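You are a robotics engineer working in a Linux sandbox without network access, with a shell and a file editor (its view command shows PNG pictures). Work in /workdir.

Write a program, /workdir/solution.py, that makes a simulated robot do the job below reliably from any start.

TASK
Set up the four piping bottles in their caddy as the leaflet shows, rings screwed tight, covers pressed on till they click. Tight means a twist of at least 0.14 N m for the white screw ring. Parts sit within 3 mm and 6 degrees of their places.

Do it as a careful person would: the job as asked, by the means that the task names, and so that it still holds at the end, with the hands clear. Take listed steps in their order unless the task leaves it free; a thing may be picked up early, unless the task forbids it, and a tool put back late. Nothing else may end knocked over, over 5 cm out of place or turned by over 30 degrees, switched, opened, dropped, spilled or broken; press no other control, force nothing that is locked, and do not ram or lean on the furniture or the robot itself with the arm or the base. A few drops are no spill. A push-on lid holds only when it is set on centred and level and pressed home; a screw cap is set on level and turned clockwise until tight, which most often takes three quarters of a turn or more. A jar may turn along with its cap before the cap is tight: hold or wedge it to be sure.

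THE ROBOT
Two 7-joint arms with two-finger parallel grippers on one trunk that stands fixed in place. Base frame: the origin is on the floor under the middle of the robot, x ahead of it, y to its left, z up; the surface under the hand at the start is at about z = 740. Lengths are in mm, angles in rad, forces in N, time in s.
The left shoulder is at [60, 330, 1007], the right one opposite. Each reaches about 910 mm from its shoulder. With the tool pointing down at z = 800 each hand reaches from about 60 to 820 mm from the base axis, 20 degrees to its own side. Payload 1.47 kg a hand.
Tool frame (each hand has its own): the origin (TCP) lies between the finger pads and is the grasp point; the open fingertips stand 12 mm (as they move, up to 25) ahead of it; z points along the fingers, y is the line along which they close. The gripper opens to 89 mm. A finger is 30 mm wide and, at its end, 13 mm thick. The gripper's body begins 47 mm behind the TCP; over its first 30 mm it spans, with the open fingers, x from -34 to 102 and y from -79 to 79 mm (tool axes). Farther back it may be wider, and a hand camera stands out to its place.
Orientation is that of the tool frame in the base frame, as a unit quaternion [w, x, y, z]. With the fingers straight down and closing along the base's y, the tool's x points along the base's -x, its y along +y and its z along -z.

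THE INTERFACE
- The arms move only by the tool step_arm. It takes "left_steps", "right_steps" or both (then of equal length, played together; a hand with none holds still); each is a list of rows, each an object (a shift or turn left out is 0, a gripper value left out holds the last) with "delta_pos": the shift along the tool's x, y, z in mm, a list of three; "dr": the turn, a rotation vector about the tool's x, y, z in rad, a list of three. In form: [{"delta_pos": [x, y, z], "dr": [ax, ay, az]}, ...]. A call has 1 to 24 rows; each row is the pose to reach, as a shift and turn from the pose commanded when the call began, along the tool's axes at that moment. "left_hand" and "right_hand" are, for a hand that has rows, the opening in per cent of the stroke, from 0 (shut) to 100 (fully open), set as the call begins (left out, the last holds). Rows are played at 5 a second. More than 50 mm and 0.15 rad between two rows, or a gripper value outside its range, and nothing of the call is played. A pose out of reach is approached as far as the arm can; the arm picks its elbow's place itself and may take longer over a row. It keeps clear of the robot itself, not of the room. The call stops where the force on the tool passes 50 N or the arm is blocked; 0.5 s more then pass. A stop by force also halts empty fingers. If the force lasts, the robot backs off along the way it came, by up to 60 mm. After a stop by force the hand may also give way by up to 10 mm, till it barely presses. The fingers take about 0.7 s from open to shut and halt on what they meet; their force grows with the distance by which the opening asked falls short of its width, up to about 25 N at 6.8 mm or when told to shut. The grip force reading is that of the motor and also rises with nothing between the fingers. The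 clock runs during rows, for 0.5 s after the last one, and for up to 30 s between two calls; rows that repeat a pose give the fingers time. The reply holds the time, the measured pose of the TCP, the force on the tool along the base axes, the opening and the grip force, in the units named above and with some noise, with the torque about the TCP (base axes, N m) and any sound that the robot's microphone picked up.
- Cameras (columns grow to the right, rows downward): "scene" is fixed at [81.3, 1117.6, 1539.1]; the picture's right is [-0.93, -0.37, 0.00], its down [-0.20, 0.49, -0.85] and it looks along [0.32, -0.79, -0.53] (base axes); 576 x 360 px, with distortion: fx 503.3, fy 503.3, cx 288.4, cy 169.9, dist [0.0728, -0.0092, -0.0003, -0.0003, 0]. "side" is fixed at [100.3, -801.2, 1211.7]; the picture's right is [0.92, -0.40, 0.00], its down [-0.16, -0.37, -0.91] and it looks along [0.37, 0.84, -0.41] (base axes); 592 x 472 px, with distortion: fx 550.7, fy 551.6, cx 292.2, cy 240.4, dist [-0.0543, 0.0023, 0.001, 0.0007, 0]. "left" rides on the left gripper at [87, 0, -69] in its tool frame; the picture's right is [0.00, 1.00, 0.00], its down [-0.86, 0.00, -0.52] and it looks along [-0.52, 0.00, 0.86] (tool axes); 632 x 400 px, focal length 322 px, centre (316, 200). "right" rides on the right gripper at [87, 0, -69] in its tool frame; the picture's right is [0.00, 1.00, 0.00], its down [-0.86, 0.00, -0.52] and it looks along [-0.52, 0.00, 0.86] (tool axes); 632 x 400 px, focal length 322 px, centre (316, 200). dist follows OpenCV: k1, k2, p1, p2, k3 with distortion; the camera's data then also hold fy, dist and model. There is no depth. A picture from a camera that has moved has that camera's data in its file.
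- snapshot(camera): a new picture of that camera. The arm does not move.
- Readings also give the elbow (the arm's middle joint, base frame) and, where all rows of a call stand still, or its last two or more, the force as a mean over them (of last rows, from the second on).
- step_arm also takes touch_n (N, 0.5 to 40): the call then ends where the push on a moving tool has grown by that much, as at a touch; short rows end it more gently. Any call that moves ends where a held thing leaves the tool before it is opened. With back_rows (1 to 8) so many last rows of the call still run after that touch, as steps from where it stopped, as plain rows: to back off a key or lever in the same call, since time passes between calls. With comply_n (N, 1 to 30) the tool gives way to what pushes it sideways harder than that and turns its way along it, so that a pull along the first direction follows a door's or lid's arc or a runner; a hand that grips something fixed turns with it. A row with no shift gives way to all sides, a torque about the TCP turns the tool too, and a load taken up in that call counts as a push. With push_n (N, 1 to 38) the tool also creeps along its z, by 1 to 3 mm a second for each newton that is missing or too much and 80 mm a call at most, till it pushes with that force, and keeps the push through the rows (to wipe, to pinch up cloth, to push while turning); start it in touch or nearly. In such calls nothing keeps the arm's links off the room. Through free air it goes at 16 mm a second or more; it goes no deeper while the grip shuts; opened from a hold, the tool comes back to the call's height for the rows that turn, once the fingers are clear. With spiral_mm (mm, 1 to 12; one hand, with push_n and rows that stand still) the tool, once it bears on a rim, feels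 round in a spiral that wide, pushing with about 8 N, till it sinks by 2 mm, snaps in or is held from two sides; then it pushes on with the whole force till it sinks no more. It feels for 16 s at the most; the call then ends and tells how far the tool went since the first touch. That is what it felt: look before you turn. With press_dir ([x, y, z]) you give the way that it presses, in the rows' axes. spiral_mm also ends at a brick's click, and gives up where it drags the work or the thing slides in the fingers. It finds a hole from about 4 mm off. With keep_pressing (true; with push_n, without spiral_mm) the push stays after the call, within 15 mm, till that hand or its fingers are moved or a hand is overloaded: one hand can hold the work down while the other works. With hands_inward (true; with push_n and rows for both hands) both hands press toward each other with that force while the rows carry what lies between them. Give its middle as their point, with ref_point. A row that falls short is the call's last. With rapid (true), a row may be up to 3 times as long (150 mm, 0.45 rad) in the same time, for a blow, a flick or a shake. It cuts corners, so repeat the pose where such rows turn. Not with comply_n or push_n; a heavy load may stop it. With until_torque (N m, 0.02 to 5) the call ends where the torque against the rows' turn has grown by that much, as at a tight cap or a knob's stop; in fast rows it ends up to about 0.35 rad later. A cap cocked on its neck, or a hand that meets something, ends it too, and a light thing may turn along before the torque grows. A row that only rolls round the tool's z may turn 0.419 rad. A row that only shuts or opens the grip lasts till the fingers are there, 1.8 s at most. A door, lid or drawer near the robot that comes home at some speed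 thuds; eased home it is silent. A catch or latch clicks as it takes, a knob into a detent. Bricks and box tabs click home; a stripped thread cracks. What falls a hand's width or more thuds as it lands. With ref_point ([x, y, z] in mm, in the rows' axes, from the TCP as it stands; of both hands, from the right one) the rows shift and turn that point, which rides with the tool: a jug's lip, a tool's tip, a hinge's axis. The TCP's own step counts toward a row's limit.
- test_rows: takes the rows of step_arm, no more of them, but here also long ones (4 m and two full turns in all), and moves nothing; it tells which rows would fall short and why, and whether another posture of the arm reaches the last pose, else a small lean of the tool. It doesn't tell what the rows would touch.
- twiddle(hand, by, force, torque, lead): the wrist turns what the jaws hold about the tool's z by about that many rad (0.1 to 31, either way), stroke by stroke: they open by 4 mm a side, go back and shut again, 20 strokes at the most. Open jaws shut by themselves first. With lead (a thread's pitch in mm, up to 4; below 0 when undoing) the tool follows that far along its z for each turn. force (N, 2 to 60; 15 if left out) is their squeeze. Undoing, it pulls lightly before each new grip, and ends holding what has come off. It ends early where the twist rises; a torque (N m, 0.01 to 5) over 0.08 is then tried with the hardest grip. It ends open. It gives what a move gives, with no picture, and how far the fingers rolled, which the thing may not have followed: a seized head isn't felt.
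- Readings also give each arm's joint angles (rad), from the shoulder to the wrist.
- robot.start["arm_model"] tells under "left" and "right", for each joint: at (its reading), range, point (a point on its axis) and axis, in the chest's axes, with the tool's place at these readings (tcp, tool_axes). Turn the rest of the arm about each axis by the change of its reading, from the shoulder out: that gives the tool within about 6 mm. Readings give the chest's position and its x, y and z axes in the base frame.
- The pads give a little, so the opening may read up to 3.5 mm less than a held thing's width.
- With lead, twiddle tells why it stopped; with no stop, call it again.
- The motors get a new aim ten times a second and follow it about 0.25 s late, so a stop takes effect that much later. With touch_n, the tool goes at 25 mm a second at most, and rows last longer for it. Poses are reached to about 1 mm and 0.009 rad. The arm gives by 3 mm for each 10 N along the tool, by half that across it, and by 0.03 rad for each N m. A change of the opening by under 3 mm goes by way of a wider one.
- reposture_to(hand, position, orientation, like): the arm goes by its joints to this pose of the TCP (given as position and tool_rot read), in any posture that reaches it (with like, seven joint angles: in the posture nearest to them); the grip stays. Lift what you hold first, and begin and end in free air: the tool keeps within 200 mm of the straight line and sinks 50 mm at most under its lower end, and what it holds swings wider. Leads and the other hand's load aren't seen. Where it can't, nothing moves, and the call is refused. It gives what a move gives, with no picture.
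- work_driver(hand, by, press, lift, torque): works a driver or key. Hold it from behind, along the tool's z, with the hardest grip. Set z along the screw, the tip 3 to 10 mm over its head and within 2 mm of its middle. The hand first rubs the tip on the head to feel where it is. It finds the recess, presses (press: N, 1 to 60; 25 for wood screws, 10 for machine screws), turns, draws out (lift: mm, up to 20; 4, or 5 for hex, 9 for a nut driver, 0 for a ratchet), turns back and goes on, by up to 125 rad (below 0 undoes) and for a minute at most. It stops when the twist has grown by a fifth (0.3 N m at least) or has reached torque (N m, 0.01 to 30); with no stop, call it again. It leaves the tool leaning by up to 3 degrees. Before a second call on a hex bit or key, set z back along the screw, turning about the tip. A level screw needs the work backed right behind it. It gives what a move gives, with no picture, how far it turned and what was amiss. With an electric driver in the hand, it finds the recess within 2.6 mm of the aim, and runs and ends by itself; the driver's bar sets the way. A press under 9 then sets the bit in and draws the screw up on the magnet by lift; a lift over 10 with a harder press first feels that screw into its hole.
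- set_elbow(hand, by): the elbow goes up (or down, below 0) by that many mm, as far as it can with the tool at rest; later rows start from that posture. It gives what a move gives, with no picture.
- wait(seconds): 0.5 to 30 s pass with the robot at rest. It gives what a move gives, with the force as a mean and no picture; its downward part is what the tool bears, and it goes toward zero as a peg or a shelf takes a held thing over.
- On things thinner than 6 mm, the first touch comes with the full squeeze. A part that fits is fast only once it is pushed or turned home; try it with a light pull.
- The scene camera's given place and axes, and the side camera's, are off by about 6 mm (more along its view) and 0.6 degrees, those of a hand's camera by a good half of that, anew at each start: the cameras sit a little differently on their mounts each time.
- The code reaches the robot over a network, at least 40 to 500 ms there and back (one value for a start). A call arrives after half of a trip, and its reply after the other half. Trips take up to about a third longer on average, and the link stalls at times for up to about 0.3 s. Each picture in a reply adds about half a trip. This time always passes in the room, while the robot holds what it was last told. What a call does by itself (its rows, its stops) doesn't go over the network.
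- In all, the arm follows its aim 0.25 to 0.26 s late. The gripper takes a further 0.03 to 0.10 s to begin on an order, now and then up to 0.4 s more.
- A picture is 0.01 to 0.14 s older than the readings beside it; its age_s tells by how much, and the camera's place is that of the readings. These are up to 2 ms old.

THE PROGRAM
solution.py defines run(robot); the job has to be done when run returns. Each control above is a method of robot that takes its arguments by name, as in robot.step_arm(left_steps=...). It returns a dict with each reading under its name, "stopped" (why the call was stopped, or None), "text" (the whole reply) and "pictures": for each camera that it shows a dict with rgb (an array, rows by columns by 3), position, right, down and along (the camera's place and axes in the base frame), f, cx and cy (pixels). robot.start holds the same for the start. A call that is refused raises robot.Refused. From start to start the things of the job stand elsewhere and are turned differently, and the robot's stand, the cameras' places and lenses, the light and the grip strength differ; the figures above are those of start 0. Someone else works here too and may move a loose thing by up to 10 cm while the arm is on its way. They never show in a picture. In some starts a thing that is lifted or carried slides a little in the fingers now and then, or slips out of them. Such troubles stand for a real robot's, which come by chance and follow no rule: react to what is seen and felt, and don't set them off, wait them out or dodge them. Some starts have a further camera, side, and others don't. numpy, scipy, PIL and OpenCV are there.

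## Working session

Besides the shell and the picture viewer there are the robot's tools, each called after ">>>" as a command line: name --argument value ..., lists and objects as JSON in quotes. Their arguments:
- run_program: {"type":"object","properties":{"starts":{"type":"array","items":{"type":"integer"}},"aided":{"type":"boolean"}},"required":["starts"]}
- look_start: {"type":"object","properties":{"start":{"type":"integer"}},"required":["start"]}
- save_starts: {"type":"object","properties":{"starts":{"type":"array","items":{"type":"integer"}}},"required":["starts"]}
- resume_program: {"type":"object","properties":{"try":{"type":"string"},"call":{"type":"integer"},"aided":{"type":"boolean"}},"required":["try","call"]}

Start 0 reads:
clock: 0.0
left_position: [399.7, 233.0, 1040.6]
left_tool_rot: [0.0, 0.0, 1.0, 0.0]
left_ft_force: [0.1, -0.3, -0.1]
left_wrist_torque: [-0.01, -0.02, 0.0]
left_finger_gap: 88.9
left_gripper_force: 0.1
left_joint angles: [1.211, -0.611, -0.716, 2.225, -0.391, 1.415, -2.487]
left_elbow: [44.8, 468.0, 1270.4]
right_position: [435.2, -158.5, 1069.2]
right_tool_rot: [0.0, 0.0, 1.0, 0.0]
right_ft_force: [0.3, -0.9, 0.4]
right_wrist_torque: [0.01, -0.01, 0.03]
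right_finger_gap: 88.9
right_gripper_force: 0.0
right_joint angles: [1.141, -0.286, -0.614, 1.983, -0.166, 1.396, -2.566]
right_elbow: [69.7, -380.5, 1302.2]
chest position: [-0.0, 0.1, 1007.1]
chest axes: [[1.0, 0.0, 0.0], [0.0, 1.0, 0.0], [0.0, 0.0, 1.0]]
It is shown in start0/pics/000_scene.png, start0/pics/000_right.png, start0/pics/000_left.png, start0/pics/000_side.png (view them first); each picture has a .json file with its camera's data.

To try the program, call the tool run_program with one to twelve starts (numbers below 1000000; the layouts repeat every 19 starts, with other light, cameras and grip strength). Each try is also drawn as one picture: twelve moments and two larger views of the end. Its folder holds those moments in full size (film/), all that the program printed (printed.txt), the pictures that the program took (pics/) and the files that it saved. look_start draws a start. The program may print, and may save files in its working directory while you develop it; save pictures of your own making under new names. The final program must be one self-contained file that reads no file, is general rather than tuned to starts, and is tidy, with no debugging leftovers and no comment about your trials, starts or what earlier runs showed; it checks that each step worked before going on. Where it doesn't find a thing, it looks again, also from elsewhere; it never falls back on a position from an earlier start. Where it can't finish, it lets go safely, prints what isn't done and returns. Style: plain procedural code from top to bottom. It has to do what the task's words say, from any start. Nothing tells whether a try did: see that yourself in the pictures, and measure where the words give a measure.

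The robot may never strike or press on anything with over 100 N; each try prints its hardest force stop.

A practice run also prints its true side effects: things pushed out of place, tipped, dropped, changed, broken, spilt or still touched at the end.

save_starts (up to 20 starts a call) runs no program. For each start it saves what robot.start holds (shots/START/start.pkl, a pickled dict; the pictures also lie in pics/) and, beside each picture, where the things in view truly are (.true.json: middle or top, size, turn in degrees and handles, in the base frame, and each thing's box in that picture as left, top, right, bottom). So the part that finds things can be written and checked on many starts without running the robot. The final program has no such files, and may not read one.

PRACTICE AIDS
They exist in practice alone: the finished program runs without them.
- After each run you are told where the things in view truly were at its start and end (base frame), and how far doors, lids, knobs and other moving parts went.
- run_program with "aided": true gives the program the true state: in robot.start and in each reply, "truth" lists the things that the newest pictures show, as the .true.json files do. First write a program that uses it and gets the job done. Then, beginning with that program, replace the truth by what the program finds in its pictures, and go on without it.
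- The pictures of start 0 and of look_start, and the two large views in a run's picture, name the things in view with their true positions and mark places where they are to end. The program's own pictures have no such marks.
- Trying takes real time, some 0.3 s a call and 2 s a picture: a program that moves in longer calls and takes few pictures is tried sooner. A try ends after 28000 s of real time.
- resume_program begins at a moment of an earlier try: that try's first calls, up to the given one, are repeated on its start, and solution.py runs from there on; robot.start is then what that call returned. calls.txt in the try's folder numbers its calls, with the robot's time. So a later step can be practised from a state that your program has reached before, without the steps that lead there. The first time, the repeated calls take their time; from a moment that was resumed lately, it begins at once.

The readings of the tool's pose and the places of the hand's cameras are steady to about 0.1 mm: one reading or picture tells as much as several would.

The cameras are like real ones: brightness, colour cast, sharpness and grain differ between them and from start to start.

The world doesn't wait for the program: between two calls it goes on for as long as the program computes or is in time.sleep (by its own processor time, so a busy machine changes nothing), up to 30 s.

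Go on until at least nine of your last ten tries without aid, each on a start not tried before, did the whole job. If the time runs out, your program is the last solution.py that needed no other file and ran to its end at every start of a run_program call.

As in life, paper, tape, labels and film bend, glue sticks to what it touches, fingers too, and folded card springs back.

```bash
cd /workdir; ls -laR . | head -50; cat start0/pics/*.json; nproc; free -g; python3 -V; pip list 2>/dev/null
```

```text
.:
total 16
drwxr-xr-x  4 agent agent 4096 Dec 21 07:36 .
drwxr-xr-x 22 root  root  4096 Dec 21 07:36 ..
drwxr-xr-x  2 agent agent 4096 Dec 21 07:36 pics
drwxr-xr-x  3 agent agent 4096 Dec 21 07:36 start0

./pics:
total 8
drwxr-xr-x 2 agent agent 4096 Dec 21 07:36 .
drwxr-xr-x 4 agent agent 4096 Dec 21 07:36 ..

./start0:
total 12
drwxr-xr-x 3 agent agent 4096 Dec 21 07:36 .
drwxr-xr-x 4 agent agent 4096 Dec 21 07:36 ..
drwxr-xr-x 2 agent agent 4096 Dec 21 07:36 pics

./start0/pics:
total 1360
drwxr-xr-x 2 agent agent   4096 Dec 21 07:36 .
drwxr-xr-x 3 agent agent   4096 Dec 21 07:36 ..
-rw-r--r-- 1 agent agent    192 Jan  1  1970 000_left.json
-rw-r--r-- 1 agent agent 320221 Jan  1  1970 000_left.png
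-rw-r--r-- 1 agent agent    195 Jan  1  1970 000_right.json
-rw-r--r-- 1 agent agent 340725 Jan  1  1970 000_right.png
-rw-r--r-- 1 agent agent    276 Jan  1  1970 000_scene.json
-rw-r--r-- 1 agent agent 289595 Jan  1  1970 000_scene.png
-rw-r--r-- 1 agent agent    273 Jan  1  1970 000_side.json
-rw-r--r-- 1 agent agent 408619 Jan  1  1970 000_side.png
{"position": [313.1, 233.0, 1109.4], "right": [0.0002, 1.0, -0.0007], "down": [0.856, 0.0002, 0.5169], "along": [0.5169, -0.0007, -0.856], "f": 321.6, "cx": 316.0, "cy": 200.0, "age_s": 0.034}{"position": [348.8, -158.7, 1138.3], "right": [0.0001, 1.0, -0.0007], "down": [0.8559, 0.0003, 0.5171], "along": [0.5171, -0.0007, -0.8559], "f": 321.6, "cx": 316.0, "cy": 200.0, "age_s": 0.028}{"position": [81.3, 1117.6, 1539.1], "right": [-0.9285, -0.3713, 0.0], "down": [-0.1966, 0.4917, -0.8483], "along": [0.315, -0.7876, -0.5295], "f": 503.3, "cx": 288.4, "cy": 169.9, "fy": 503.3, "dist": [0.0728, -0.0092, -0.0003, -0.0003, 0], "model": "radial", "age_s": 0.038}{"position": [100.3, -801.2, 1211.7], "right": [0.9166, -0.3998, 0.0], "down": [-0.1622, -0.3719, -0.914], "along": [0.3654, 0.8378, -0.4057], "f": 550.7, "cx": 292.2, "cy": 240.4, "fy": 551.6, "dist": [-0.0543, 0.0023, 0.001, 0.0007, 0], "model": "radial", "age_s": 0.036}2
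               total        used        free      shared  buff/cache   available
Mem:               3           0           3           0           0           3
Swap:              0           0           0
Python 3.13.15
```

View /workdir/start0/pics/000_scene.png

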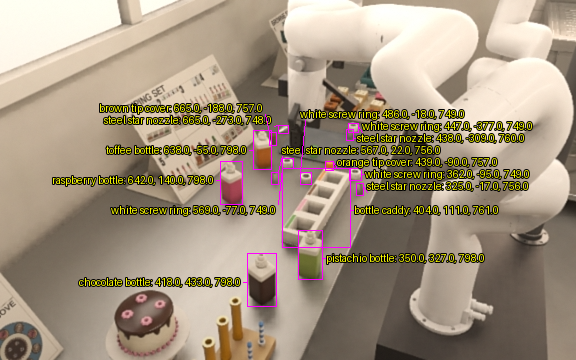

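View /workdir/start0/pics/000_right.png

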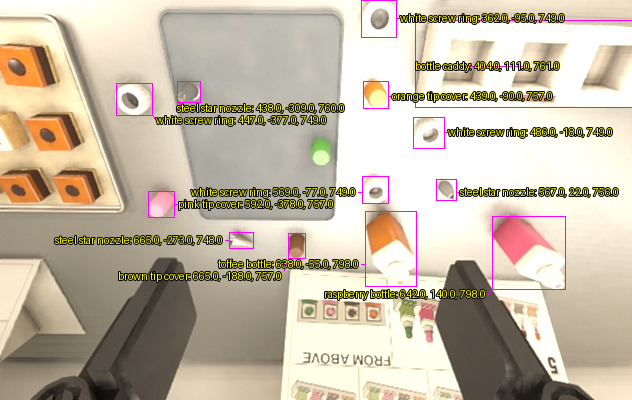

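View /workdir/start0/pics/000_left.png

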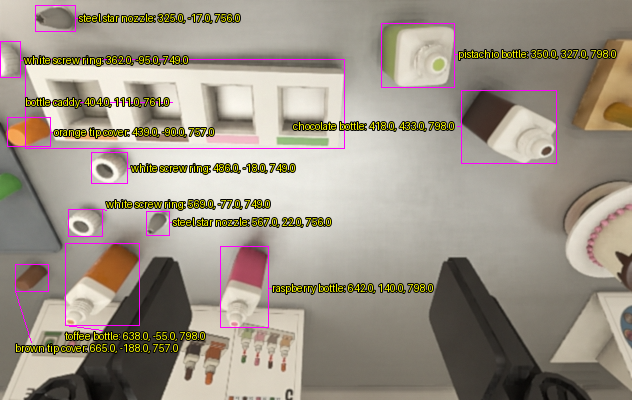

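View /workdir/start0/pics/000_side.png

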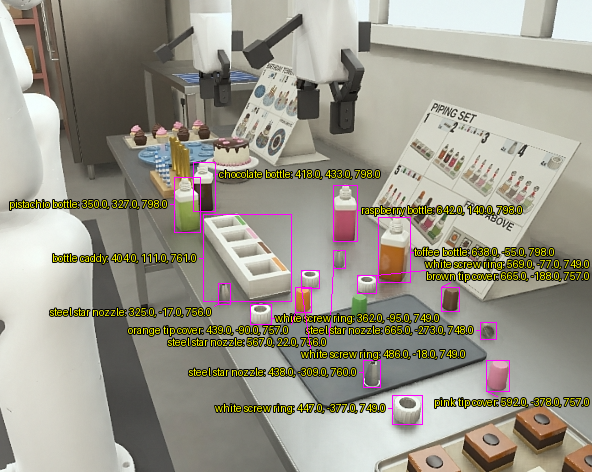

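>>> save_starts --starts '[0,1,2,3,4,5,6,7,8,9,10,11,12,13,14,15,16,17,18]'

```text
shots/0: start.pkl, pics/000_scene.true.json, pics/000_right.true.json, pics/000_left.true.json, pics/000_side.true.json
shots/1: start.pkl, pics/000_scene.true.json, pics/000_right.true.json, pics/000_left.true.json, pics/000_side.true.json
shots/2: start.pkl, pics/000_scene.true.json, pics/000_right.true.json, pics/000_left.true.json, pics/000_side.true.json
shots/3: start.pkl, pics/000_scene.true.json, pics/000_right.true.json, pics/000_left.true.json, pics/000_side.true.json
shots/4: start.pkl, pics/000_scene.true.json, pics/000_right.true.json, pics/000_left.true.json, pics/000_side.true.json
shots/5: start.pkl, pics/000_scene.true.json, pics/000_right.true.json, pics/000_left.true.json, pics/000_side.true.json
shots/6: start.pkl, pics/000_scene.true.json, pics/000_right.true.json, pics/000_left.true.json, pics/000_side.true.json
shots/7: start.pkl, pics/000_scene.true.json, pics/000_right.true.json, pics/000_left.true.json, pics/000_side.true.json
shots/8: start.pkl, pics/000_scene.true.json, pics/000_right.true.json, pics/000_left.true.json, pics/000_side.true.json
shots/9: start.pkl, pics/000_scene.true.json, pics/000_right.true.json, pics/000_left.true.json, pics/000_side.true.json
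shots/10: start.pkl, pics/000_scene.true.json, pics/000_right.true.json, pics/000_left.true.json, pics/000_side.true.json
shots/11: start.pkl, pics/000_scene.true.json, pics/000_right.true.json, pics/000_left.true.json, pics/000_side.true.json
shots/12: start.pkl, pics/000_scene.true.json, pics/000_right.true.json, pics/000_left.true.json, pics/000_side.true.json
shots/13: start.pkl, pics/000_scene.true.json, pics/000_right.true.json, pics/000_left.true.json, pics/000_side.true.json
shots/14: start.pkl, pics/000_scene.true.json, pics/000_right.true.json, pics/000_left.true.json, pics/000_side.true.json
shots/15: start.pkl, pics/000_scene.true.json, pics/000_right.true.json, pics/000_left.true.json, pics/000_side.true.json
shots/16: start.pkl, pics/000_scene.true.json, pics/000_right.true.json, pics/000_left.true.json, pics/000_side.true.json
shots/17: start.pkl, pics/000_scene.true.json, pics/000_right.true.json, pics/000_left.true.json, pics/000_side.true.json
shots/18: start.pkl, pics/000_scene.true.json, pics/000_right.true.json, pics/000_left.true.json, pics/000_side.true.json
```

```bash
cd /workdir; cat > /tmp/a.py <<'E'
import json,glob,pickle
import numpy as np
for s in range(19):
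    d=pickle.load(open(f'shots/{s}/start.pkl','rb'))
    th={}
    for f in glob.glob(f'shots/{s}/pics/*.true.json'):
        for t in json.load(open(f))['things']:
            th[(t['name'],tuple(t['centre']))]=t
    print('START',s,list(d['pictures']),d['left_position'],d['right_position'],d['left_tool_rot'],d['right_tool_rot'],d['chest position'],len(th))
    for k in sorted(th):
        t=th[k]
        print('   ',t['name'],t['centre'],t['size'],t['yaw'],t['tilt'],t['foot_top_z'],{a:b for a,b in t.items() if a not in('name','centre','size','yaw','tilt','foot_top_z','box')} or '')
E
python3 /tmp/a.py > /tmp/all.txt; grep START /tmp/all.txt; head -60 /tmp/all.txt; grep -v START /tmp/all.txt | sed 's/\[.*//' | sort | uniq -c; grep caddy /tmp/all.txt; grep -v START /tmp/all.txt | awk '$(NF-2)!=0'
```

```text
START 0 ['scene', 'right', 'left', 'side'] [399.7, 233.0, 1040.6] [435.2, -158.5, 1069.2] [0.0, 0.0, 1.0, 0.0] [0.0, 0.0, 1.0, 0.0] [-0.0, 0.1, 1007.1] 16
START 1 ['scene', 'right', 'left', 'side'] [419.8, 195.2, 1042.9] [431.1, -168.6, 998.1] [0.0, 0.0, 1.0, 0.0] [0.0, 0.0, 1.0, 0.0] [-0.1, -0.0, 1007.1] 16
START 2 ['scene', 'right', 'left', 'side'] [498.3, 115.0, 1000.7] [434.4, -246.4, 1070.6] [0.001, 0.0, 1.0, 0.0] [0.0, 0.0, 1.0, 0.0] [-0.1, -0.1, 1006.9] 16
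START 3 ['scene', 'right', 'left', 'side'] [575.9, 336.6, 991.8] [416.1, -202.4, 1012.9] [0.0, -0.001, 1.0, 0.0] [0.0, 0.0, 1.0, 0.0] [-0.0, -0.1, 1007.1] 16
START 4 ['scene', 'right', 'left', 'side'] [450.9, 104.1, 995.7] [417.1, -200.5, 1064.9] [0.0, 0.0, 1.0, 0.0] [0.0, 0.0, 1.0, 0.0] [0.2, -0.2, 1007.2] 16
START 5 ['scene', 'right', 'left', 'side'] [503.4, 16.0, 1006.9] [417.1, -486.5, 1096.1] [0.001, 0.0, 1.0, 0.001] [0.0, 0.0, 1.0, 0.0] [-0.1, 0.0, 1007.1] 16
START 6 ['scene', 'right', 'left', 'side'] [461.2, 37.8, 1001.3] [277.4, -666.2, 994.4] [0.0, 0.0, 1.0, 0.0] [0.0, 0.0, 1.0, 0.0] [0.1, -0.1, 1007.0] 16
START 7 ['scene', 'right', 'left', 'side'] [443.9, 130.6, 1049.2] [420.5, -193.5, 1080.6] [0.0, 0.0, 1.0, 0.0] [0.0, 0.0, 1.0, 0.0] [0.1, 0.2, 1006.9] 16
START 8 ['scene', 'right', 'left', 'side'] [442.4, 135.5, 1010.5] [443.6, -255.0, 1021.5] [0.0, 0.0, 1.0, 0.0] [0.0, 0.0, 1.0, 0.0] [-0.1, -0.0, 1007.1] 16
START 9 ['scene', 'right', 'left', 'side'] [390.4, 30.8, 1087.9] [363.6, -334.3, 1100.3] [0.0, 0.0, 1.0, 0.0] [0.0, 0.0, 1.0, 0.0] [-0.2, -0.0, 1007.0] 16
START 10 ['scene', 'right', 'left', 'side'] [387.3, 57.3, 1100.0] [501.9, -431.0, 994.4] [0.0, 0.0, 1.0, 0.0] [0.0, 0.0, 1.0, 0.0] [-0.0, -0.1, 1007.1] 16
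START 11 ['scene', 'right', 'left', 'side'] [447.8, 116.9, 1026.4] [493.9, -296.0, 1030.0] [0.0, 0.0, 1.0, 0.0] [0.0, 0.0, 1.0, 0.0] [0.1, -0.0, 1006.9] 16
START 12 ['scene', 'right', 'left', 'side'] [436.9, 152.8, 1017.8] [417.4, -199.5, 1026.4] [0.0, 0.0, 1.0, 0.0] [0.0, 0.0, 1.0, 0.0] [-0.0, -0.1, 1006.9] 16
START 13 ['scene', 'right', 'left', 'side'] [443.5, 131.9, 1056.2] [416.5, -202.1, 1064.5] [0.0, 0.0, 1.0, 0.0] [0.0, 0.0, 1.0, 0.0] [-0.0, -0.0, 1007.1] 16
START 14 ['scene', 'right', 'left', 'side'] [457.7, 67.7, 992.0] [470.7, -350.6, 1036.3] [0.0, 0.0, 1.0, 0.0] [0.0, 0.0, 1.0, 0.0] [-0.0, -0.1, 1007.0] 16
START 15 ['scene', 'right', 'left', 'side'] [386.7, 60.5, 1058.7] [491.3, -365.1, 1022.3] [0.001, 0.0, 1.0, -0.001] [0.0, 0.0, 1.0, 0.0] [0.2, -0.0, 1007.0] 16
START 16 ['scene', 'right', 'left', 'side'] [509.8, 93.8, 1032.6] [555.5, -328.9, 1033.9] [0.0, 0.0, 1.0, 0.0] [0.001, 0.001, 1.0, 0.0] [0.1, 0.1, 1007.0] 16
START 17 ['scene', 'right', 'left', 'side'] [380.6, 91.5, 1095.4] [416.1, -334.8, 1074.2] [0.0, 0.0, 1.0, 0.0] [0.0, 0.0, 1.0, 0.0] [-0.2, 0.1, 1006.8] 16
START 18 ['scene', 'right', 'left', 'side'] [425.5, 182.1, 1058.8] [358.0, -158.8, 1094.0] [0.0, 0.0, 1.0, 0.0] [0.0, 0.0, 1.0, 0.0] [0.1, 0.0, 1007.0] 16
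START 0 ['scene', 'right', 'left', 'side'] [399.7, 233.0, 1040.6] [435.2, -158.5, 1069.2] [0.0, 0.0, 1.0, 0.0] [0.0, 0.0, 1.0, 0.0] [-0.0, 0.1, 1007.1] 16
    bottle caddy [404.0, 111.0, 761.0] [304.0, 76.0, 42.0] 89.0 0 [740.0, 782.0] 
    brown tip cover [665.0, -188.0, 757.0] [25.0, 25.0, 33.0] -26.0 0 [740.0, 773.0] 
    chocolate bottle [418.0, 433.0, 798.0] [44.0, 44.0, 116.0] -113.0 0 [740.0, 856.0] 
    orange tip cover [439.0, -90.0, 757.0] [25.0, 25.0, 33.0] -10.0 0 [740.0, 773.0] 
    pink tip cover [592.0, -378.0, 757.0] [25.0, 25.0, 33.0] -92.0 0 [740.0, 773.0] 
    pistachio bottle [350.0, 327.0, 798.0] [44.0, 44.0, 116.0] 94.0 0 [740.0, 856.0] 
    raspberry bottle [642.0, 140.0, 798.0] [44.0, 44.0, 116.0] 156.0 0 [740.0, 856.0] 
    steel star nozzle [325.0, -17.0, 756.0] [22.0, 22.0, 32.0] 9.0 0 [740.0, 772.0] 
    steel star nozzle [438.0, -309.0, 760.0] [22.0, 22.0, 32.0] 25.0 0 [744.0, 776.0] 
    steel star nozzle [567.0, 22.0, 756.0] [22.0, 22.0, 32.0] 61.0 0 [740.0, 772.0] 
    steel star nozzle [665.0, -273.0, 748.0] [22.0, 22.0, 32.0] -171.0 103 [731.0, 765.0] 
    toffee bottle [638.0, -55.0, 798.0] [44.0, 44.0, 116.0] -138.0 0 [740.0, 856.0] 
    white screw ring [362.0, -95.0, 749.0] [34.0, 34.0, 18.0] 80.0 0 [740.0, 758.0] 
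    white screw ring [447.0, -377.0, 749.0] [34.0, 34.0, 18.0] -179.0 0 [740.0, 758.0] 
    white screw ring [486.0, -18.0, 749.0] [34.0, 34.0, 18.0] -172.0 0 [740.0, 758.0] 
    white screw ring [569.0, -77.0, 749.0] [34.0, 34.0, 18.0] -115.0 0 [740.0, 758.0] 
START 1 ['scene', 'right', 'left', 'side'] [419.8, 195.2, 1042.9] [431.1, -168.6, 998.1] [0.0, 0.0, 1.0, 0.0] [0.0, 0.0, 1.0, 0.0] [-0.1, -0.0, 1007.1] 16
    bottle caddy [450.0, 140.0, 761.0] [304.0, 76.0, 42.0] 73.0 0 [740.0, 782.0] 
    brown tip cover [623.0, -74.0, 757.0] [25.0, 25.0, 33.0] 162.0 0 [740.0, 773.0] 
    chocolate bottle [664.0, 91.0, 798.0] [44.0, 44.0, 116.0] -163.0 0 [740.0, 856.0] 
    orange tip cover [564.0, -68.0, 757.0] [25.0, 25.0, 33.0] -153.0 0 [740.0, 773.0] 
    pink tip cover [789.0, -416.0, 757.0] [25.0, 25.0, 33.0] 98.0 0 [740.0, 773.0] 
    pistachio bottle [667.0, 229.0, 798.0] [44.0, 44.0, 116.0] -64.0 0 [740.0, 856.0] 
    raspberry bottle [589.0, -1.0, 798.0] [44.0, 44.0, 116.0] 16.0 0 [740.0, 856.0] 
    steel star nozzle [422.0, -373.0, 760.0] [22.0, 22.0, 32.0] -170.0 0 [744.0, 776.0] 
    steel star nozzle [488.0, -295.0, 752.0] [22.0, 22.0, 32.0] -57.0 104 [734.0, 770.0] 
    steel star nozzle [589.0, -158.0, 756.0] [22.0, 22.0, 32.0] 152.0 0 [740.0, 772.0] 
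    steel star nozzle [593.0, -203.0, 756.0] [22.0, 22.0, 32.0] 86.0 0 [740.0, 772.0] 
    toffee bottle [454.0, -133.0, 798.0] [44.0, 44.0, 116.0] -175.0 0 [740.0, 856.0] 
    white screw ring [375.0, -138.0, 749.0] [34.0, 34.0, 18.0] -103.0 0 [740.0, 758.0] 
    white screw ring [431.0, -53.0, 749.0] [34.0, 34.0, 18.0] -2.0 0 [740.0, 758.0] 
    white screw ring [469.0, -492.0, 749.0] [34.0, 34.0, 18.0] 141.0 0 [740.0, 758.0] 
    white screw ring [748.0, -354.0, 749.0] [34.0, 34.0, 18.0] 149.0 0 [740.0, 758.0] 
START 2 ['scene', 'right', 'left', 'side'] [498.3, 115.0, 1000.7] [434.4, -246.4, 1070.6] [0.001, 0.0, 1.0, 0.0] [0.0, 0.0, 1.0, 0.0] [-0.1, -0.1, 1006.9] 16
    bottle caddy [449.0, -35.0, 761.0] [304.0, 76.0, 42.0] -87.0 0 [740.0, 782.0] 
    brown tip cover [633.0, -60.0, 757.0] [25.0, 25.0, 33.0] 97.0 0 [740.0, 773.0] 
    chocolate bottle [595.0, 136.0, 798.0] [44.0, 44.0, 116.0] 115.0 0 [740.0, 856.0] 
    orange tip cover [632.0, -111.0, 757.0] [25.0, 25.0, 33.0] -97.0 0 [740.0, 773.0] 
    pink tip cover [667.0, -186.0, 757.0] [25.0, 25.0, 33.0] 77.0 0 [740.0, 773.0] 
    pistachio bottle [545.0, 63.0, 798.0] [44.0, 44.0, 116.0] 3.0 0 [740.0, 856.0] 
    raspberry bottle [630.0, 10.0, 798.0] [44.0, 44.0, 116.0] 95.0 0 [740.0, 856.0] 
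    steel star nozzle [363.0, -140.0, 756.0] [22.0, 22.0, 32.0] 127.0 0 [740.0, 772.0] 
    steel star nozzle [512.0, -245.0, 760.0] [22.0, 22.0, 32.0] 121.0 0 [744.0, 776.0] 
    steel star nozzle [530.0, -328.0, 760.0] [22.0, 22.0, 32.0] -156.0 0 [744.0, 776.0] 
    steel star nozzle [690.0, -65.0, 756.0] [22.0, 22.0, 32.0] -153.0 0 [740.0, 772.0] 
    toffee bottle [547.0, -105.0, 798.0] [44.0, 44.0, 116.0] 131.0 0 [740.0, 856.0] 
    white screw ring [441.0, -291.0, 753.0] [34.0, 34.0, 18.0] -64.0 0 [744.0, 762.0] 
    white screw ring [496.0, -403.0, 753.0] [34.0, 34.0, 18.0] -94.0 0 [744.0, 762.0] 
    white screw ring [521.0, -491.0, 749.0] [34.0, 34.0, 18.0] -101.0 0 [740.0, 758.0] 
    white screw ring [738.0, -400.0, 749.0] [34.0, 34.0, 18.0] -125.0 0 [740.0, 758.0] 
START 3 ['scene', 'right', 'left', 'side'] [575.9, 336.6, 991.8] [416.1, -202.4, 1012.9] [0.0, -0.001, 1.0, 0.0] [0.0, 0.0, 1.0, 0.0] [-0.0, -0.1, 1007.1] 16
    bottle caddy [530.0, 92.0, 761.0] [304.0, 76.0, 42.0] -1.0 0 [740.0, 782.0] 
    brown tip cover [627.0, -105.0, 757.0] [25.0, 25.0, 33.0] 138.0 0 [740.0, 773.0] 
    chocolate bottle [708.0, 246.0, 798.0] [44.0, 44.0, 116.0] 174.0 0 [740.0, 856.0] 
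    orange tip cover [370.0, -258.0, 757.0] [25.0, 25.0, 33.0] 47.0 0 [740.0, 773.0] 
    pink tip cover [713.0, -129.0, 757.0] [25.0, 25.0, 33.0] 147.0 0 [740.0, 773.0] 
    pistachio bottle [546.0, 317.0, 798.0] [44.0, 44.0, 116.0] -113.0 0 [740.0, 856.0] 
    raspberry bottle [417.0, 181.0, 798.0] [44.0, 44.0, 116.0] -171.0 0 [740.0, 856.0] 
    steel star nozzle [376.0, -98.0, 756.0] [22.0, 22.0, 32.0] 71.0 0 [740.0, 772.0] 
     19     bottle caddy 
     19     brown tip cover 
     19     chocolate bottle 
     19     orange tip cover 
     19     pink tip cover 
     19     pistachio bottle 
     19     raspberry bottle 
     76     steel star nozzle 
     19     toffee bottle 
     76     white screw ring 
    bottle caddy [404.0, 111.0, 761.0] [304.0, 76.0, 42.0] 89.0 0 [740.0, 782.0] 
    bottle caddy [450.0, 140.0, 761.0] [304.0, 76.0, 42.0] 73.0 0 [740.0, 782.0] 
    bottle caddy [449.0, -35.0, 761.0] [304.0, 76.0, 42.0] -87.0 0 [740.0, 782.0] 
    bottle caddy [530.0, 92.0, 761.0] [304.0, 76.0, 42.0] -1.0 0 [740.0, 782.0] 
    bottle caddy [494.0, 98.0, 761.0] [304.0, 76.0, 42.0] -68.0 0 [740.0, 782.0] 
    bottle caddy [428.0, -59.0, 761.0] [304.0, 76.0, 42.0] -86.0 0 [740.0, 782.0] 
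    bottle caddy [364.0, 64.0, 761.0] [304.0, 76.0, 42.0] 121.0 0 [740.0, 782.0] 
    bottle caddy [392.0, 229.0, 761.0] [304.0, 76.0, 42.0] 56.0 0 [740.0, 782.0] 
    bottle caddy [403.0, 18.0, 761.0] [304.0, 76.0, 42.0] -90.0 0 [740.0, 782.0] 
    bottle caddy [386.0, 22.0, 761.0] [304.0, 76.0, 42.0] -99.0 0 [740.0, 782.0] 
    bottle caddy [421.0, -57.0, 761.0] [304.0, 76.0, 42.0] -97.0 0 [740.0, 782.0] 
    bottle caddy [305.0, 30.0, 761.0] [304.0, 76.0, 42.0] -87.0 0 [740.0, 782.0] 
    bottle caddy [400.0, 75.0, 761.0] [304.0, 76.0, 42.0] -90.0 0 [740.0, 782.0] 
    bottle caddy [423.0, 93.0, 761.0] [304.0, 76.0, 42.0] -86.0 0 [740.0, 782.0] 
    bottle caddy [271.0, 96.0, 761.0] [304.0, 76.0, 42.0] -92.0 0 [740.0, 782.0] 
    bottle caddy [469.0, 65.0, 761.0] [304.0, 76.0, 42.0] 78.0 0 [740.0, 782.0] 
    bottle caddy [345.0, 18.0, 761.0] [304.0, 76.0, 42.0] -94.0 0 [740.0, 782.0] 
    bottle caddy [542.0, -35.0, 761.0] [304.0, 76.0, 42.0] -89.0 0 [740.0, 782.0] 
    bottle caddy [272.0, 15.0, 761.0] [304.0, 76.0, 42.0] 91.0 0 [740.0, 782.0] 
    steel star nozzle [665.0, -273.0, 748.0] [22.0, 22.0, 32.0] -171.0 103 [731.0, 765.0] 
    steel star nozzle [488.0, -295.0, 752.0] [22.0, 22.0, 32.0] -57.0 104 [734.0, 770.0] 
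    steel star nozzle [487.0, -472.0, 748.0] [22.0, 22.0, 32.0] -128.0 103 [729.0, 767.0] 
    steel star nozzle [371.0, -602.0, 753.0] [22.0, 22.0, 32.0] 49.0 106 [733.0, 772.0] 
    steel star nozzle [382.0, -162.0, 748.0] [22.0, 22.0, 32.0] 72.0 104 [729.0, 767.0] 
    steel star nozzle [600.0, -455.0, 748.0] [22.0, 22.0, 32.0] 2.0 104 [732.0, 764.0] 
    steel star nozzle [532.0, -99.0, 748.0] [22.0, 22.0, 32.0] 6.0 103 [729.0, 767.0] 
    steel star nozzle [588.0, -21.0, 748.0] [22.0, 22.0, 32.0] -6.0 104 [730.0, 767.0] 
    steel star nozzle [452.0, -364.0, 753.0] [22.0, 22.0, 32.0] -11.0 96 [738.0, 768.0] 
    steel star nozzle [346.0, -212.0, 748.0] [22.0, 22.0, 32.0] -177.0 103 [731.0, 765.0] 
```

```bash
cd /workdir; cat > /tmp/m.py <<'E'
import cv2,numpy as np
ims=[]
for s in range(19):
    im=cv2.imread(f'shots/{s}/pics/000_side.png')
    im=cv2.resize(im,(500,400)); cv2.putText(im,str(s),(10,30),0,1,(0,0,255),2); ims.append(im)
ims.append(ims[0]*0)
cv2.imwrite('/tmp/m1.png',np.vstack([np.hstack(ims[i*4:i*4+4]) for i in range(3)]))
cv2.imwrite('/tmp/m2.png',np.vstack([np.hstack(ims[i*4:i*4+4]) for i in range(3,5)]))
E
python3 /tmp/m.py
```

```text
(no output)
```

View /tmp/m1.png

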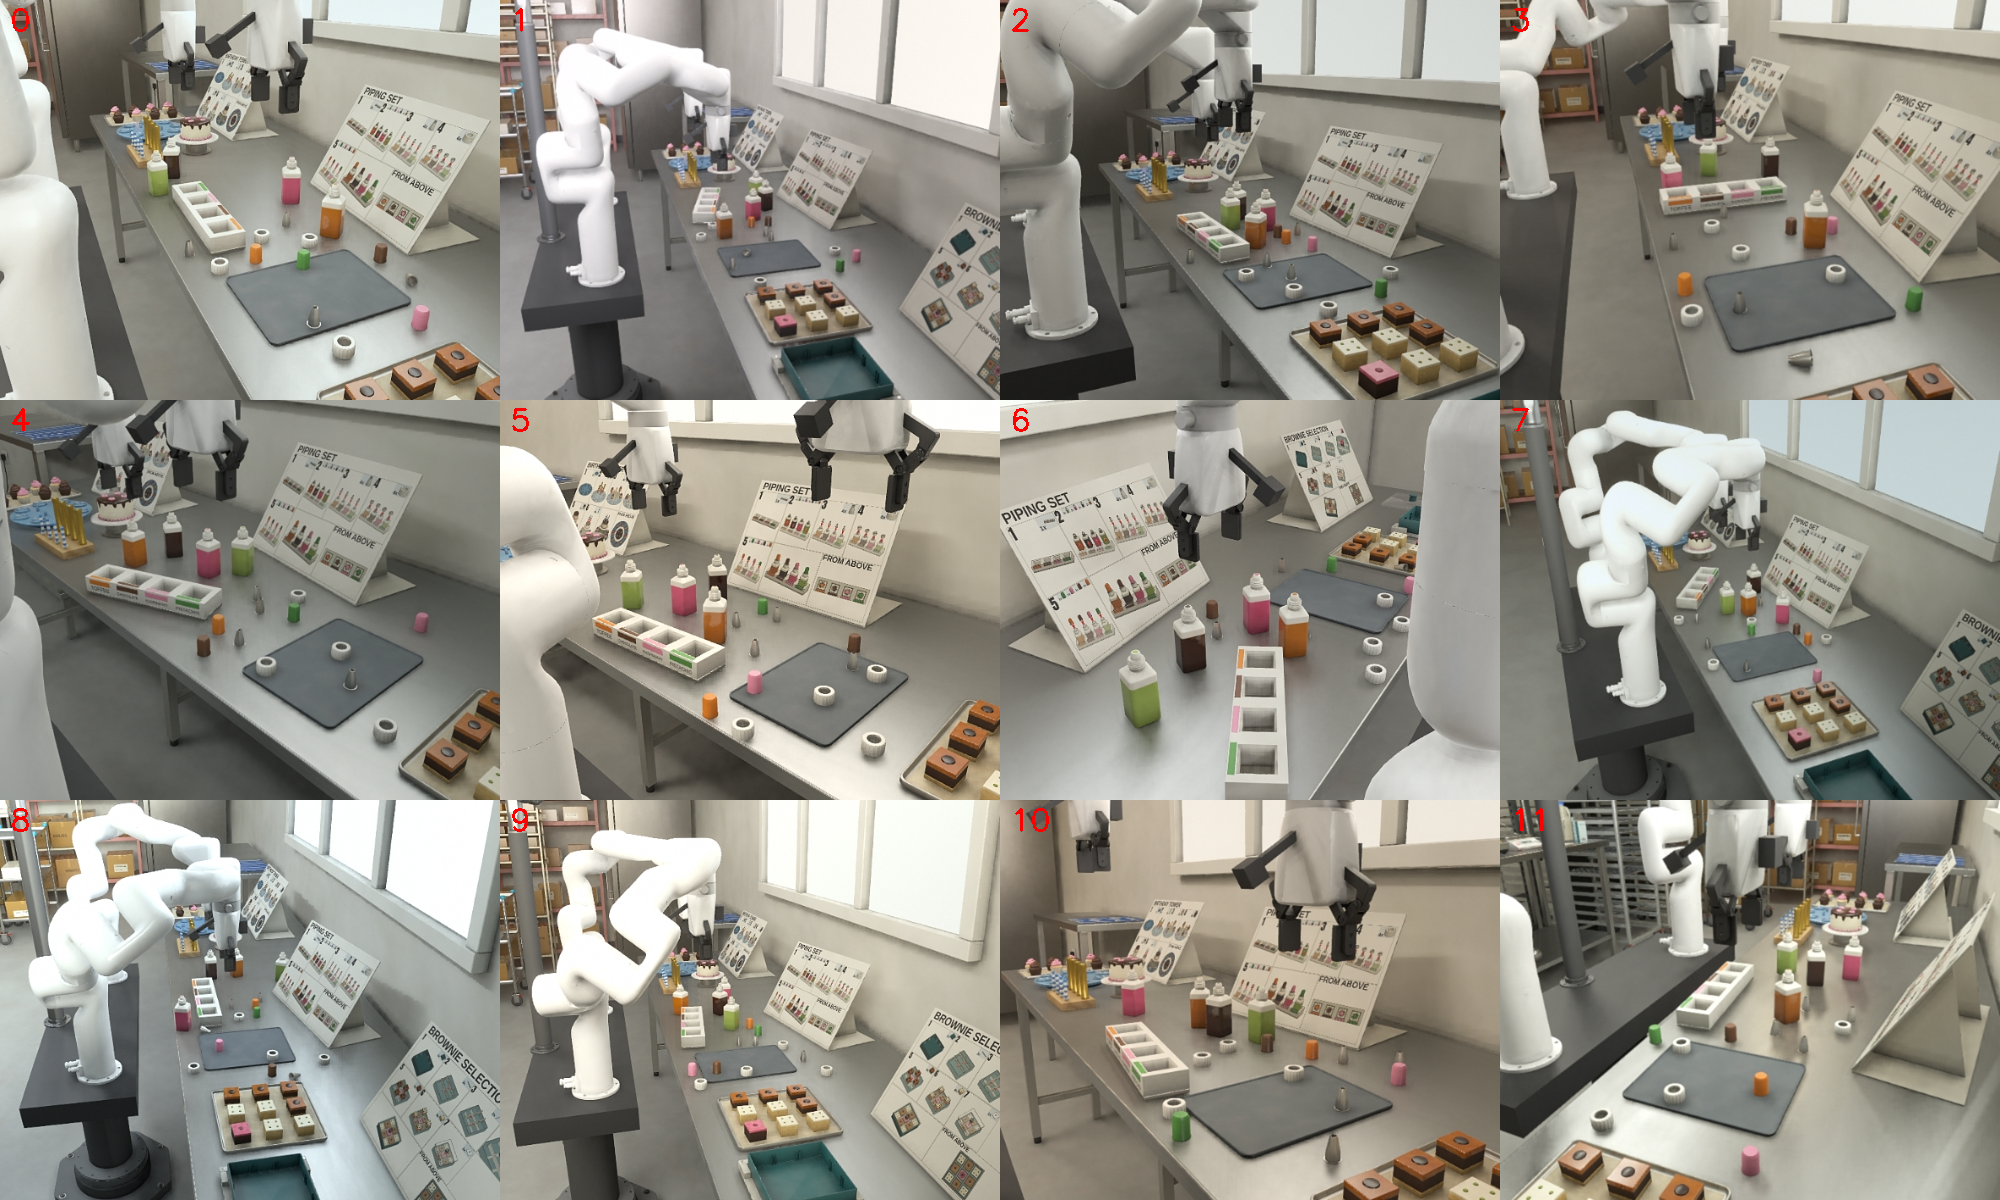

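```bash
mkdir -p /workdir/dev; cd /workdir; cat > dev/base0.py <<'E'
import numpy as np, cv2, time, pickle
from scipy.spatial.transform import Rotation as Rot
S={}
def upd(r):
    S['r']=r
    return r
def pose(h):
    r=S['r']; q=r[h+'_tool_rot']
    return np.array(r[h+'_position'],float), Rot.from_quat([q[1],q[2],q[3],q[0]]).as_matrix()
DOWN=np.array([[-1,0,0],[0,1,0],[0,0,-1.]])
def Rz(a): return Rot.from_rotvec([0,0,a]).as_matrix()
def Ry(a): return Rot.from_rotvec([0,a,0]).as_matrix()
def Rx(a): return Rot.from_rotvec([a,0,0]).as_matrix()
def move(robot,h,p,R=None,step=40,rstep=0.13,grip=None,**kw):
    while True:
        p0,R0=pose(h)
        if R is None: R=R0
        d=R0.T@(np.array(p,float)-p0); w=Rot.from_matrix(R0.T@R).as_rotvec()
        n=max(1,int(np.ceil(max(np.linalg.norm(d)/step,np.linalg.norm(w)/rstep))))
        rows=[{'delta_pos':list(map(float,d*(i+1)/n)),'dr':list(map(float,w*(i+1)/n))} for i in range(min(n,24))]
        a={h+'_steps':rows}
        if grip is not None: a[h+'_hand']=grip
        r=upd(robot.step_arm(**a,**kw))
        if n<=24 or r['stopped']: return r
def snap(robot,c,name=None):
    r=upd(robot.snapshot(camera=c))
    if name: pickle.dump({k:v for k,v in r.items()},open(name+'.pkl','wb'))
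    return r['pictures'][c]
E
cat dev/base0.py > solution.py; cat >> solution.py <<'E'
def run(robot):
    upd(robot.start)
    print([a for a in dir(robot) if not a.startswith('_')])
    t=time.time()
    r=move(robot,'right',[500,-60,1000],Rz(-0.0)@Ry(-0.6)@DOWN)
    print(time.time()-t, r['text'], list(r['pictures']), list(r))
    for i,(p,tilt) in enumerate([([600,-60,960],0.55),([690,20,960],0.55),([690,-60,960],0.55),([690,-140,960],0.55),([660,20,900],0.55),([660,-60,900],0.55),([660,-140,900],0.55)]):
        t=time.time()
        r=move(robot,'right',p,Ry(-tilt)@DOWN)
        print(time.time()-t, r['stopped'], pose('right'))
        t=time.time()
        snap(robot,'right')
        print(time.time()-t,list(S['r']))
E
```

```text
(no output)
```

>>> run_program --starts '[0]'

```text
start 0: the program crashed; ended at 3 s after 3 calls; force stops 0; side effects: none; picture: runs/002_start0/film.png
truly, at the start (base frame, mm): bottle caddy middle [404.0, 111.0, 761.0], turned 89.0 degrees; toffee bottle middle [638.0, -55.0, 798.0], turned -138.0 degrees; steel star nozzle middle [665.0, -273.0, 748.0], turned -171.0 degrees; chocolate bottle middle [418.0, 433.0, 798.0], turned -113.0 degrees; steel star nozzle middle [438.0, -309.0, 760.0], turned 25.0 degrees; raspberry bottle middle [642.0, 140.0, 798.0], turned 156.0 degrees; steel star nozzle middle [325.0, -17.0, 756.0], turned 9.0 degrees; pistachio bottle middle [350.0, 327.0, 798.0], turned 94.0 degrees; steel star nozzle middle [567.0, 22.0, 756.0], turned 61.0 degrees; white screw ring middle [362.0, -95.0, 749.0], turned 80.0 degrees; orange tip cover middle [439.0, -90.0, 757.0], turned -10.0 degrees; white screw ring middle [486.0, -18.0, 749.0], turned -172.0 degrees; brown tip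 cover middle [665.0, -188.0, 757.0], turned -26.0 degrees; white screw ring middle [447.0, -377.0, 749.0], turned -179.0 degrees; pink tip cover middle [592.0, -378.0, 757.0], turned -92.0 degrees; white screw ring middle [569.0, -77.0, 749.0], turned -115.0 degrees
truly, at the end (base frame, mm): bottle caddy middle [404.0, 111.0, 761.0], turned 89.0 degrees; toffee bottle middle [638.0, -55.0, 798.0], turned -138.0 degrees; steel star nozzle middle [665.0, -273.0, 748.0], turned -171.0 degrees; chocolate bottle middle [418.0, 433.0, 798.0], turned -113.0 degrees; steel star nozzle middle [438.0, -309.0, 760.0], turned 25.0 degrees; raspberry bottle middle [642.0, 140.0, 798.0], turned 156.0 degrees; steel star nozzle middle [325.0, -17.0, 756.0], turned 9.0 degrees; pistachio bottle middle [350.0, 327.0, 798.0], turned 94.0 degrees; steel star nozzle middle [567.0, 22.0, 756.0], turned 61.0 degrees; white screw ring middle [362.0, -95.0, 749.0], turned 80.0 degrees; orange tip cover middle [439.0, -90.0, 757.0], turned -10.0 degrees; white screw ring middle [486.0, -18.0, 749.0], turned -172.0 degrees; brown tip cover middle [665.0, -188.0, 757.0], turned -26.0 degrees; white screw ring middle [447.0, -377.0, 749.0], turned -179.0 degrees; pink tip cover middle [592.0, -378.0, 757.0], turned -92.0 degrees; white screw ring middle [569.0, -77.0, 749.0], turned -115.0 degrees
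['Refused', 'start']
1.169055461883545 clock: 1.8
left_position: [399.6, 232.9, 1040.7]
left_tool_rot: [0.0, 0.0, 1.0, 0.0]
left_ft_force: [0.2, 0.1, 0.2]
left_wrist_torque: [-0.02, -0.03, 0.02]
left_finger_gap: 88.9
left_gripper_force: 0.0
left_joint angles: [1.21, -0.611, -0.716, 2.225, -0.391, 1.415, -2.487]
left_elbow: [44.8, 468.0, 1270.4]
right_position: [498.5, -61.7, 996.8]
right_tool_rot: [0.293, 0.002, 0.956, -0.004]
right_ft_force: [-0.5, -0.6, -0.4]
right_wrist_torque: [-0.02, 0.0, -0.01]
right_finger_gap: 88.9
right_gripper_force: 0.0
right_joint angles: [1.058, -0.155, -0.401, 2.283, -0.735, 0.639, -1.97]
right_elbow: [80.8, -340.3, 1305.8]
right joints allow a turn about the tool's z of: [5.061, -1.047]
chest position: [-0.0, -0.0, 1007.1]
chest axes: [[1.0, 0.0, 0.0], [0.0, 1.0, 0.0001], [0.0, -0.0001, 1.0]] [] ['stopped', 'text', 'clock', 'left_position', 'left_tool_rot', 'left_ft_force', 'left_wrist_torque', 'left_finger_gap', 'left_gripper_force', 'left_joint angles', 'left_elbow', 'right_position', 'right_tool_rot', 'right_ft_force', 'right_wrist_torque', 'right_finger_gap', 'right_gripper_force', 'right_joint angles', 'right_elbow', "right joints allow a turn about the tool's z of", 'chest position', 'chest axes', 'pictures']
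0.7125368118286133 None (array([600.4, -57.7, 963.1]), array([[-0.84759687, -0.00605371,  0.53060616],
       [-0.00163646,  0.99995999,  0.00879449],
       [-0.53063817,  0.00658586, -0.84757286]]))
1.124833345413208 ['stopped', 'text', 'taken', 'pictures']
Traceback (most recent call last):
  File "solution.py", line 37, in run
    r=move(robot,'right',p,Ry(-tilt)@DOWN)
  File "solution.py", line 16, in move
    p0,R0=pose(h)
          ~~~~^^^
  File "solution.py", line 8, in pose
    r=S['r']; q=r[h+'_tool_rot']
                ~^^^^^^^^^^^^^^^
KeyError: 'right_tool_rot'
```

```bash
cd /workdir; sed -i 's/r=upd(robot.snapshot(camera=c))/r=robot.snapshot(camera=c)/' dev/base0.py
cat dev/base0.py > solution.py; cat >> solution.py <<'E'
def run(robot):
    upd(robot.start)
    r=move(robot,'right',[500,-60,1000],Rz(-0.0)@Ry(-0.6)@DOWN)
    print(pose('right')[0])
    for i in range(3):
        upd(robot.wait(seconds=0.5)); print(S['r']['clock'],pose('right')[0],S['r']['right_tool_rot'])
    for i,(p,tilt) in enumerate([([600,-60,960],0.55),([690,20,960],0.55),([690,-60,960],0.55),([690,-140,960],0.55),([670,-140,890],0.55),([690,-60,930],0.55),([690,20,930],0.55)]):
        r=move(robot,'right',p,Ry(-tilt)@DOWN)
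        print(r['stopped'], pose('right')[0])
        r=robot.snapshot(camera='right')
        if i==0: print(r['text'],r['taken'])
E
```

```text
(no output)
```

>>> run_program --starts '[0]'

```text
start 0: the program ran to its end; ended at 18 s after 18 calls; force stops 0; side effects: none; picture: runs/003_start0/film.png
truly, at the start (base frame, mm): bottle caddy middle [404.0, 111.0, 761.0], turned 89.0 degrees; toffee bottle middle [638.0, -55.0, 798.0], turned -138.0 degrees; steel star nozzle middle [665.0, -273.0, 748.0], turned -171.0 degrees; chocolate bottle middle [418.0, 433.0, 798.0], turned -113.0 degrees; steel star nozzle middle [438.0, -309.0, 760.0], turned 25.0 degrees; raspberry bottle middle [642.0, 140.0, 798.0], turned 156.0 degrees; steel star nozzle middle [325.0, -17.0, 756.0], turned 9.0 degrees; pistachio bottle middle [350.0, 327.0, 798.0], turned 94.0 degrees; steel star nozzle middle [567.0, 22.0, 756.0], turned 61.0 degrees; white screw ring middle [362.0, -95.0, 749.0], turned 80.0 degrees; orange tip cover middle [439.0, -90.0, 757.0], turned -10.0 degrees; white screw ring middle [486.0, -18.0, 749.0], turned -172.0 degrees; brown tip cover middle [665.0, -188.0, 757.0], turned -26.0 degrees; white screw ring middle [447.0, -377.0, 749.0], turned -179.0 degrees; pink tip cover middle [592.0, -378.0, 757.0], turned -92.0 degrees; white screw ring middle [569.0, -77.0, 749.0], turned -115.0 degrees
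truly, at the end (base frame, mm): bottle caddy middle [404.0, 111.0, 761.0], turned 89.0 degrees; toffee bottle middle [638.0, -55.0, 798.0], turned -138.0 degrees; steel star nozzle middle [665.0, -273.0, 748.0], turned -171.0 degrees; chocolate bottle middle [418.0, 433.0, 798.0], turned -113.0 degrees; steel star nozzle middle [438.0, -309.0, 760.0], turned 25.0 degrees; raspberry bottle middle [642.0, 140.0, 798.0], turned 156.0 degrees; steel star nozzle middle [325.0, -17.0, 756.0], turned 9.0 degrees; pistachio bottle middle [350.0, 327.0, 798.0], turned 94.0 degrees; steel star nozzle middle [567.0, 22.0, 756.0], turned 61.0 degrees; white screw ring middle [362.0, -95.0, 749.0], turned 80.0 degrees; orange tip cover middle [439.0, -90.0, 757.0], turned -10.0 degrees; white screw ring middle [486.0, -18.0, 749.0], turned -172.0 degrees; brown tip cover middle [665.0, -188.0, 757.0], turned -26.0 degrees; white screw ring middle [447.0, -377.0, 749.0], turned -179.0 degrees; pink tip cover middle [592.0, -378.0, 757.0], turned -92.0 degrees; white screw ring middle [569.0, -77.0, 749.0], turned -115.0 degrees
[498.9 -60.9 997. ]
3.0 [498.8 -60.9 997.2] [0.296, 0.001, 0.955, 0.0]
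4.2 [498.8 -60.9 997.2] [0.296, 0.001, 0.955, 0.0]
5.3 [498.8 -60.9 997.2] [0.296, 0.001, 0.955, 0.0]
None [599.8 -58.4 962.5]
taken 
None [691.2  18.7 960.3]
None [689.5 -60.1 960.1]
None [ 690.7 -136.9  959.4]
None [ 671.7 -140.9  889.2]
None [688.9 -62.7 930.5]
None [691.   22.2 931.3]
```

```bash
cd /workdir; ls runs/003_start0 runs/003_start0/*/; cat runs/003_start0/calls.txt; python3 -c "
import cv2,glob,numpy as np
f=sorted(glob.glob('runs/003_start0/pics/*right.png'))
print(f)
ims=[cv2.resize(cv2.imread(x),None,fx=1.5,fy=1.5,interpolation=cv2.INTER_CUBIC) for x in f[-7:-1]]
cv2.imwrite('/tmp/m1.png',np.vstack([np.hstack(ims[i*2:i*2+2]) for i in range(3)]))
"
```

```text
runs/003_start0:
calls.txt
film
film.png
pics
printed.txt
solution.py

runs/003_start0/film/:
00_0s.png
01_0s.png
02_5s.png
03_5s.png
04_5s.png
05_12s.png
06_12s.png
07_17s.png
08_17s.png
09_17s.png
10_18s.png
11_18s.png

runs/003_start0/pics/:
000_left.json
000_left.png
000_right.json
000_right.png
000_scene.json
000_scene.png
000_side.json
000_side.png
007_right.json
007_right.png
009_right.json
009_right.png
011_right.json
011_right.png
014_right.json
014_right.png
016_right.json
016_right.png
018_right.json
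018_right.png
021_right.json
021_right.png
1 1.9 s step_arm
2 3.0 s wait
3 4.2 s wait
4 5.3 s wait
5 6.5 s step_arm
6 6.7 s snapshot
7 8.0 s step_arm
8 8.2 s snapshot
9 9.4 s step_arm
10 9.6 s snapshot
11 11.5 s step_arm
12 11.6 s snapshot
13 13.5 s step_arm
14 13.7 s snapshot
15 15.8 s step_arm
16 15.9 s snapshot
17 17.4 s step_arm
18 17.5 s snapshot
['runs/003_start0/pics/000_right.png', 'runs/003_start0/pics/007_right.png', 'runs/003_start0/pics/009_right.png', 'runs/003_start0/pics/011_right.png', 'runs/003_start0/pics/014_right.png', 'runs/003_start0/pics/016_right.png', 'runs/003_start0/pics/018_right.png', 'runs/003_start0/pics/021_right.png']
```

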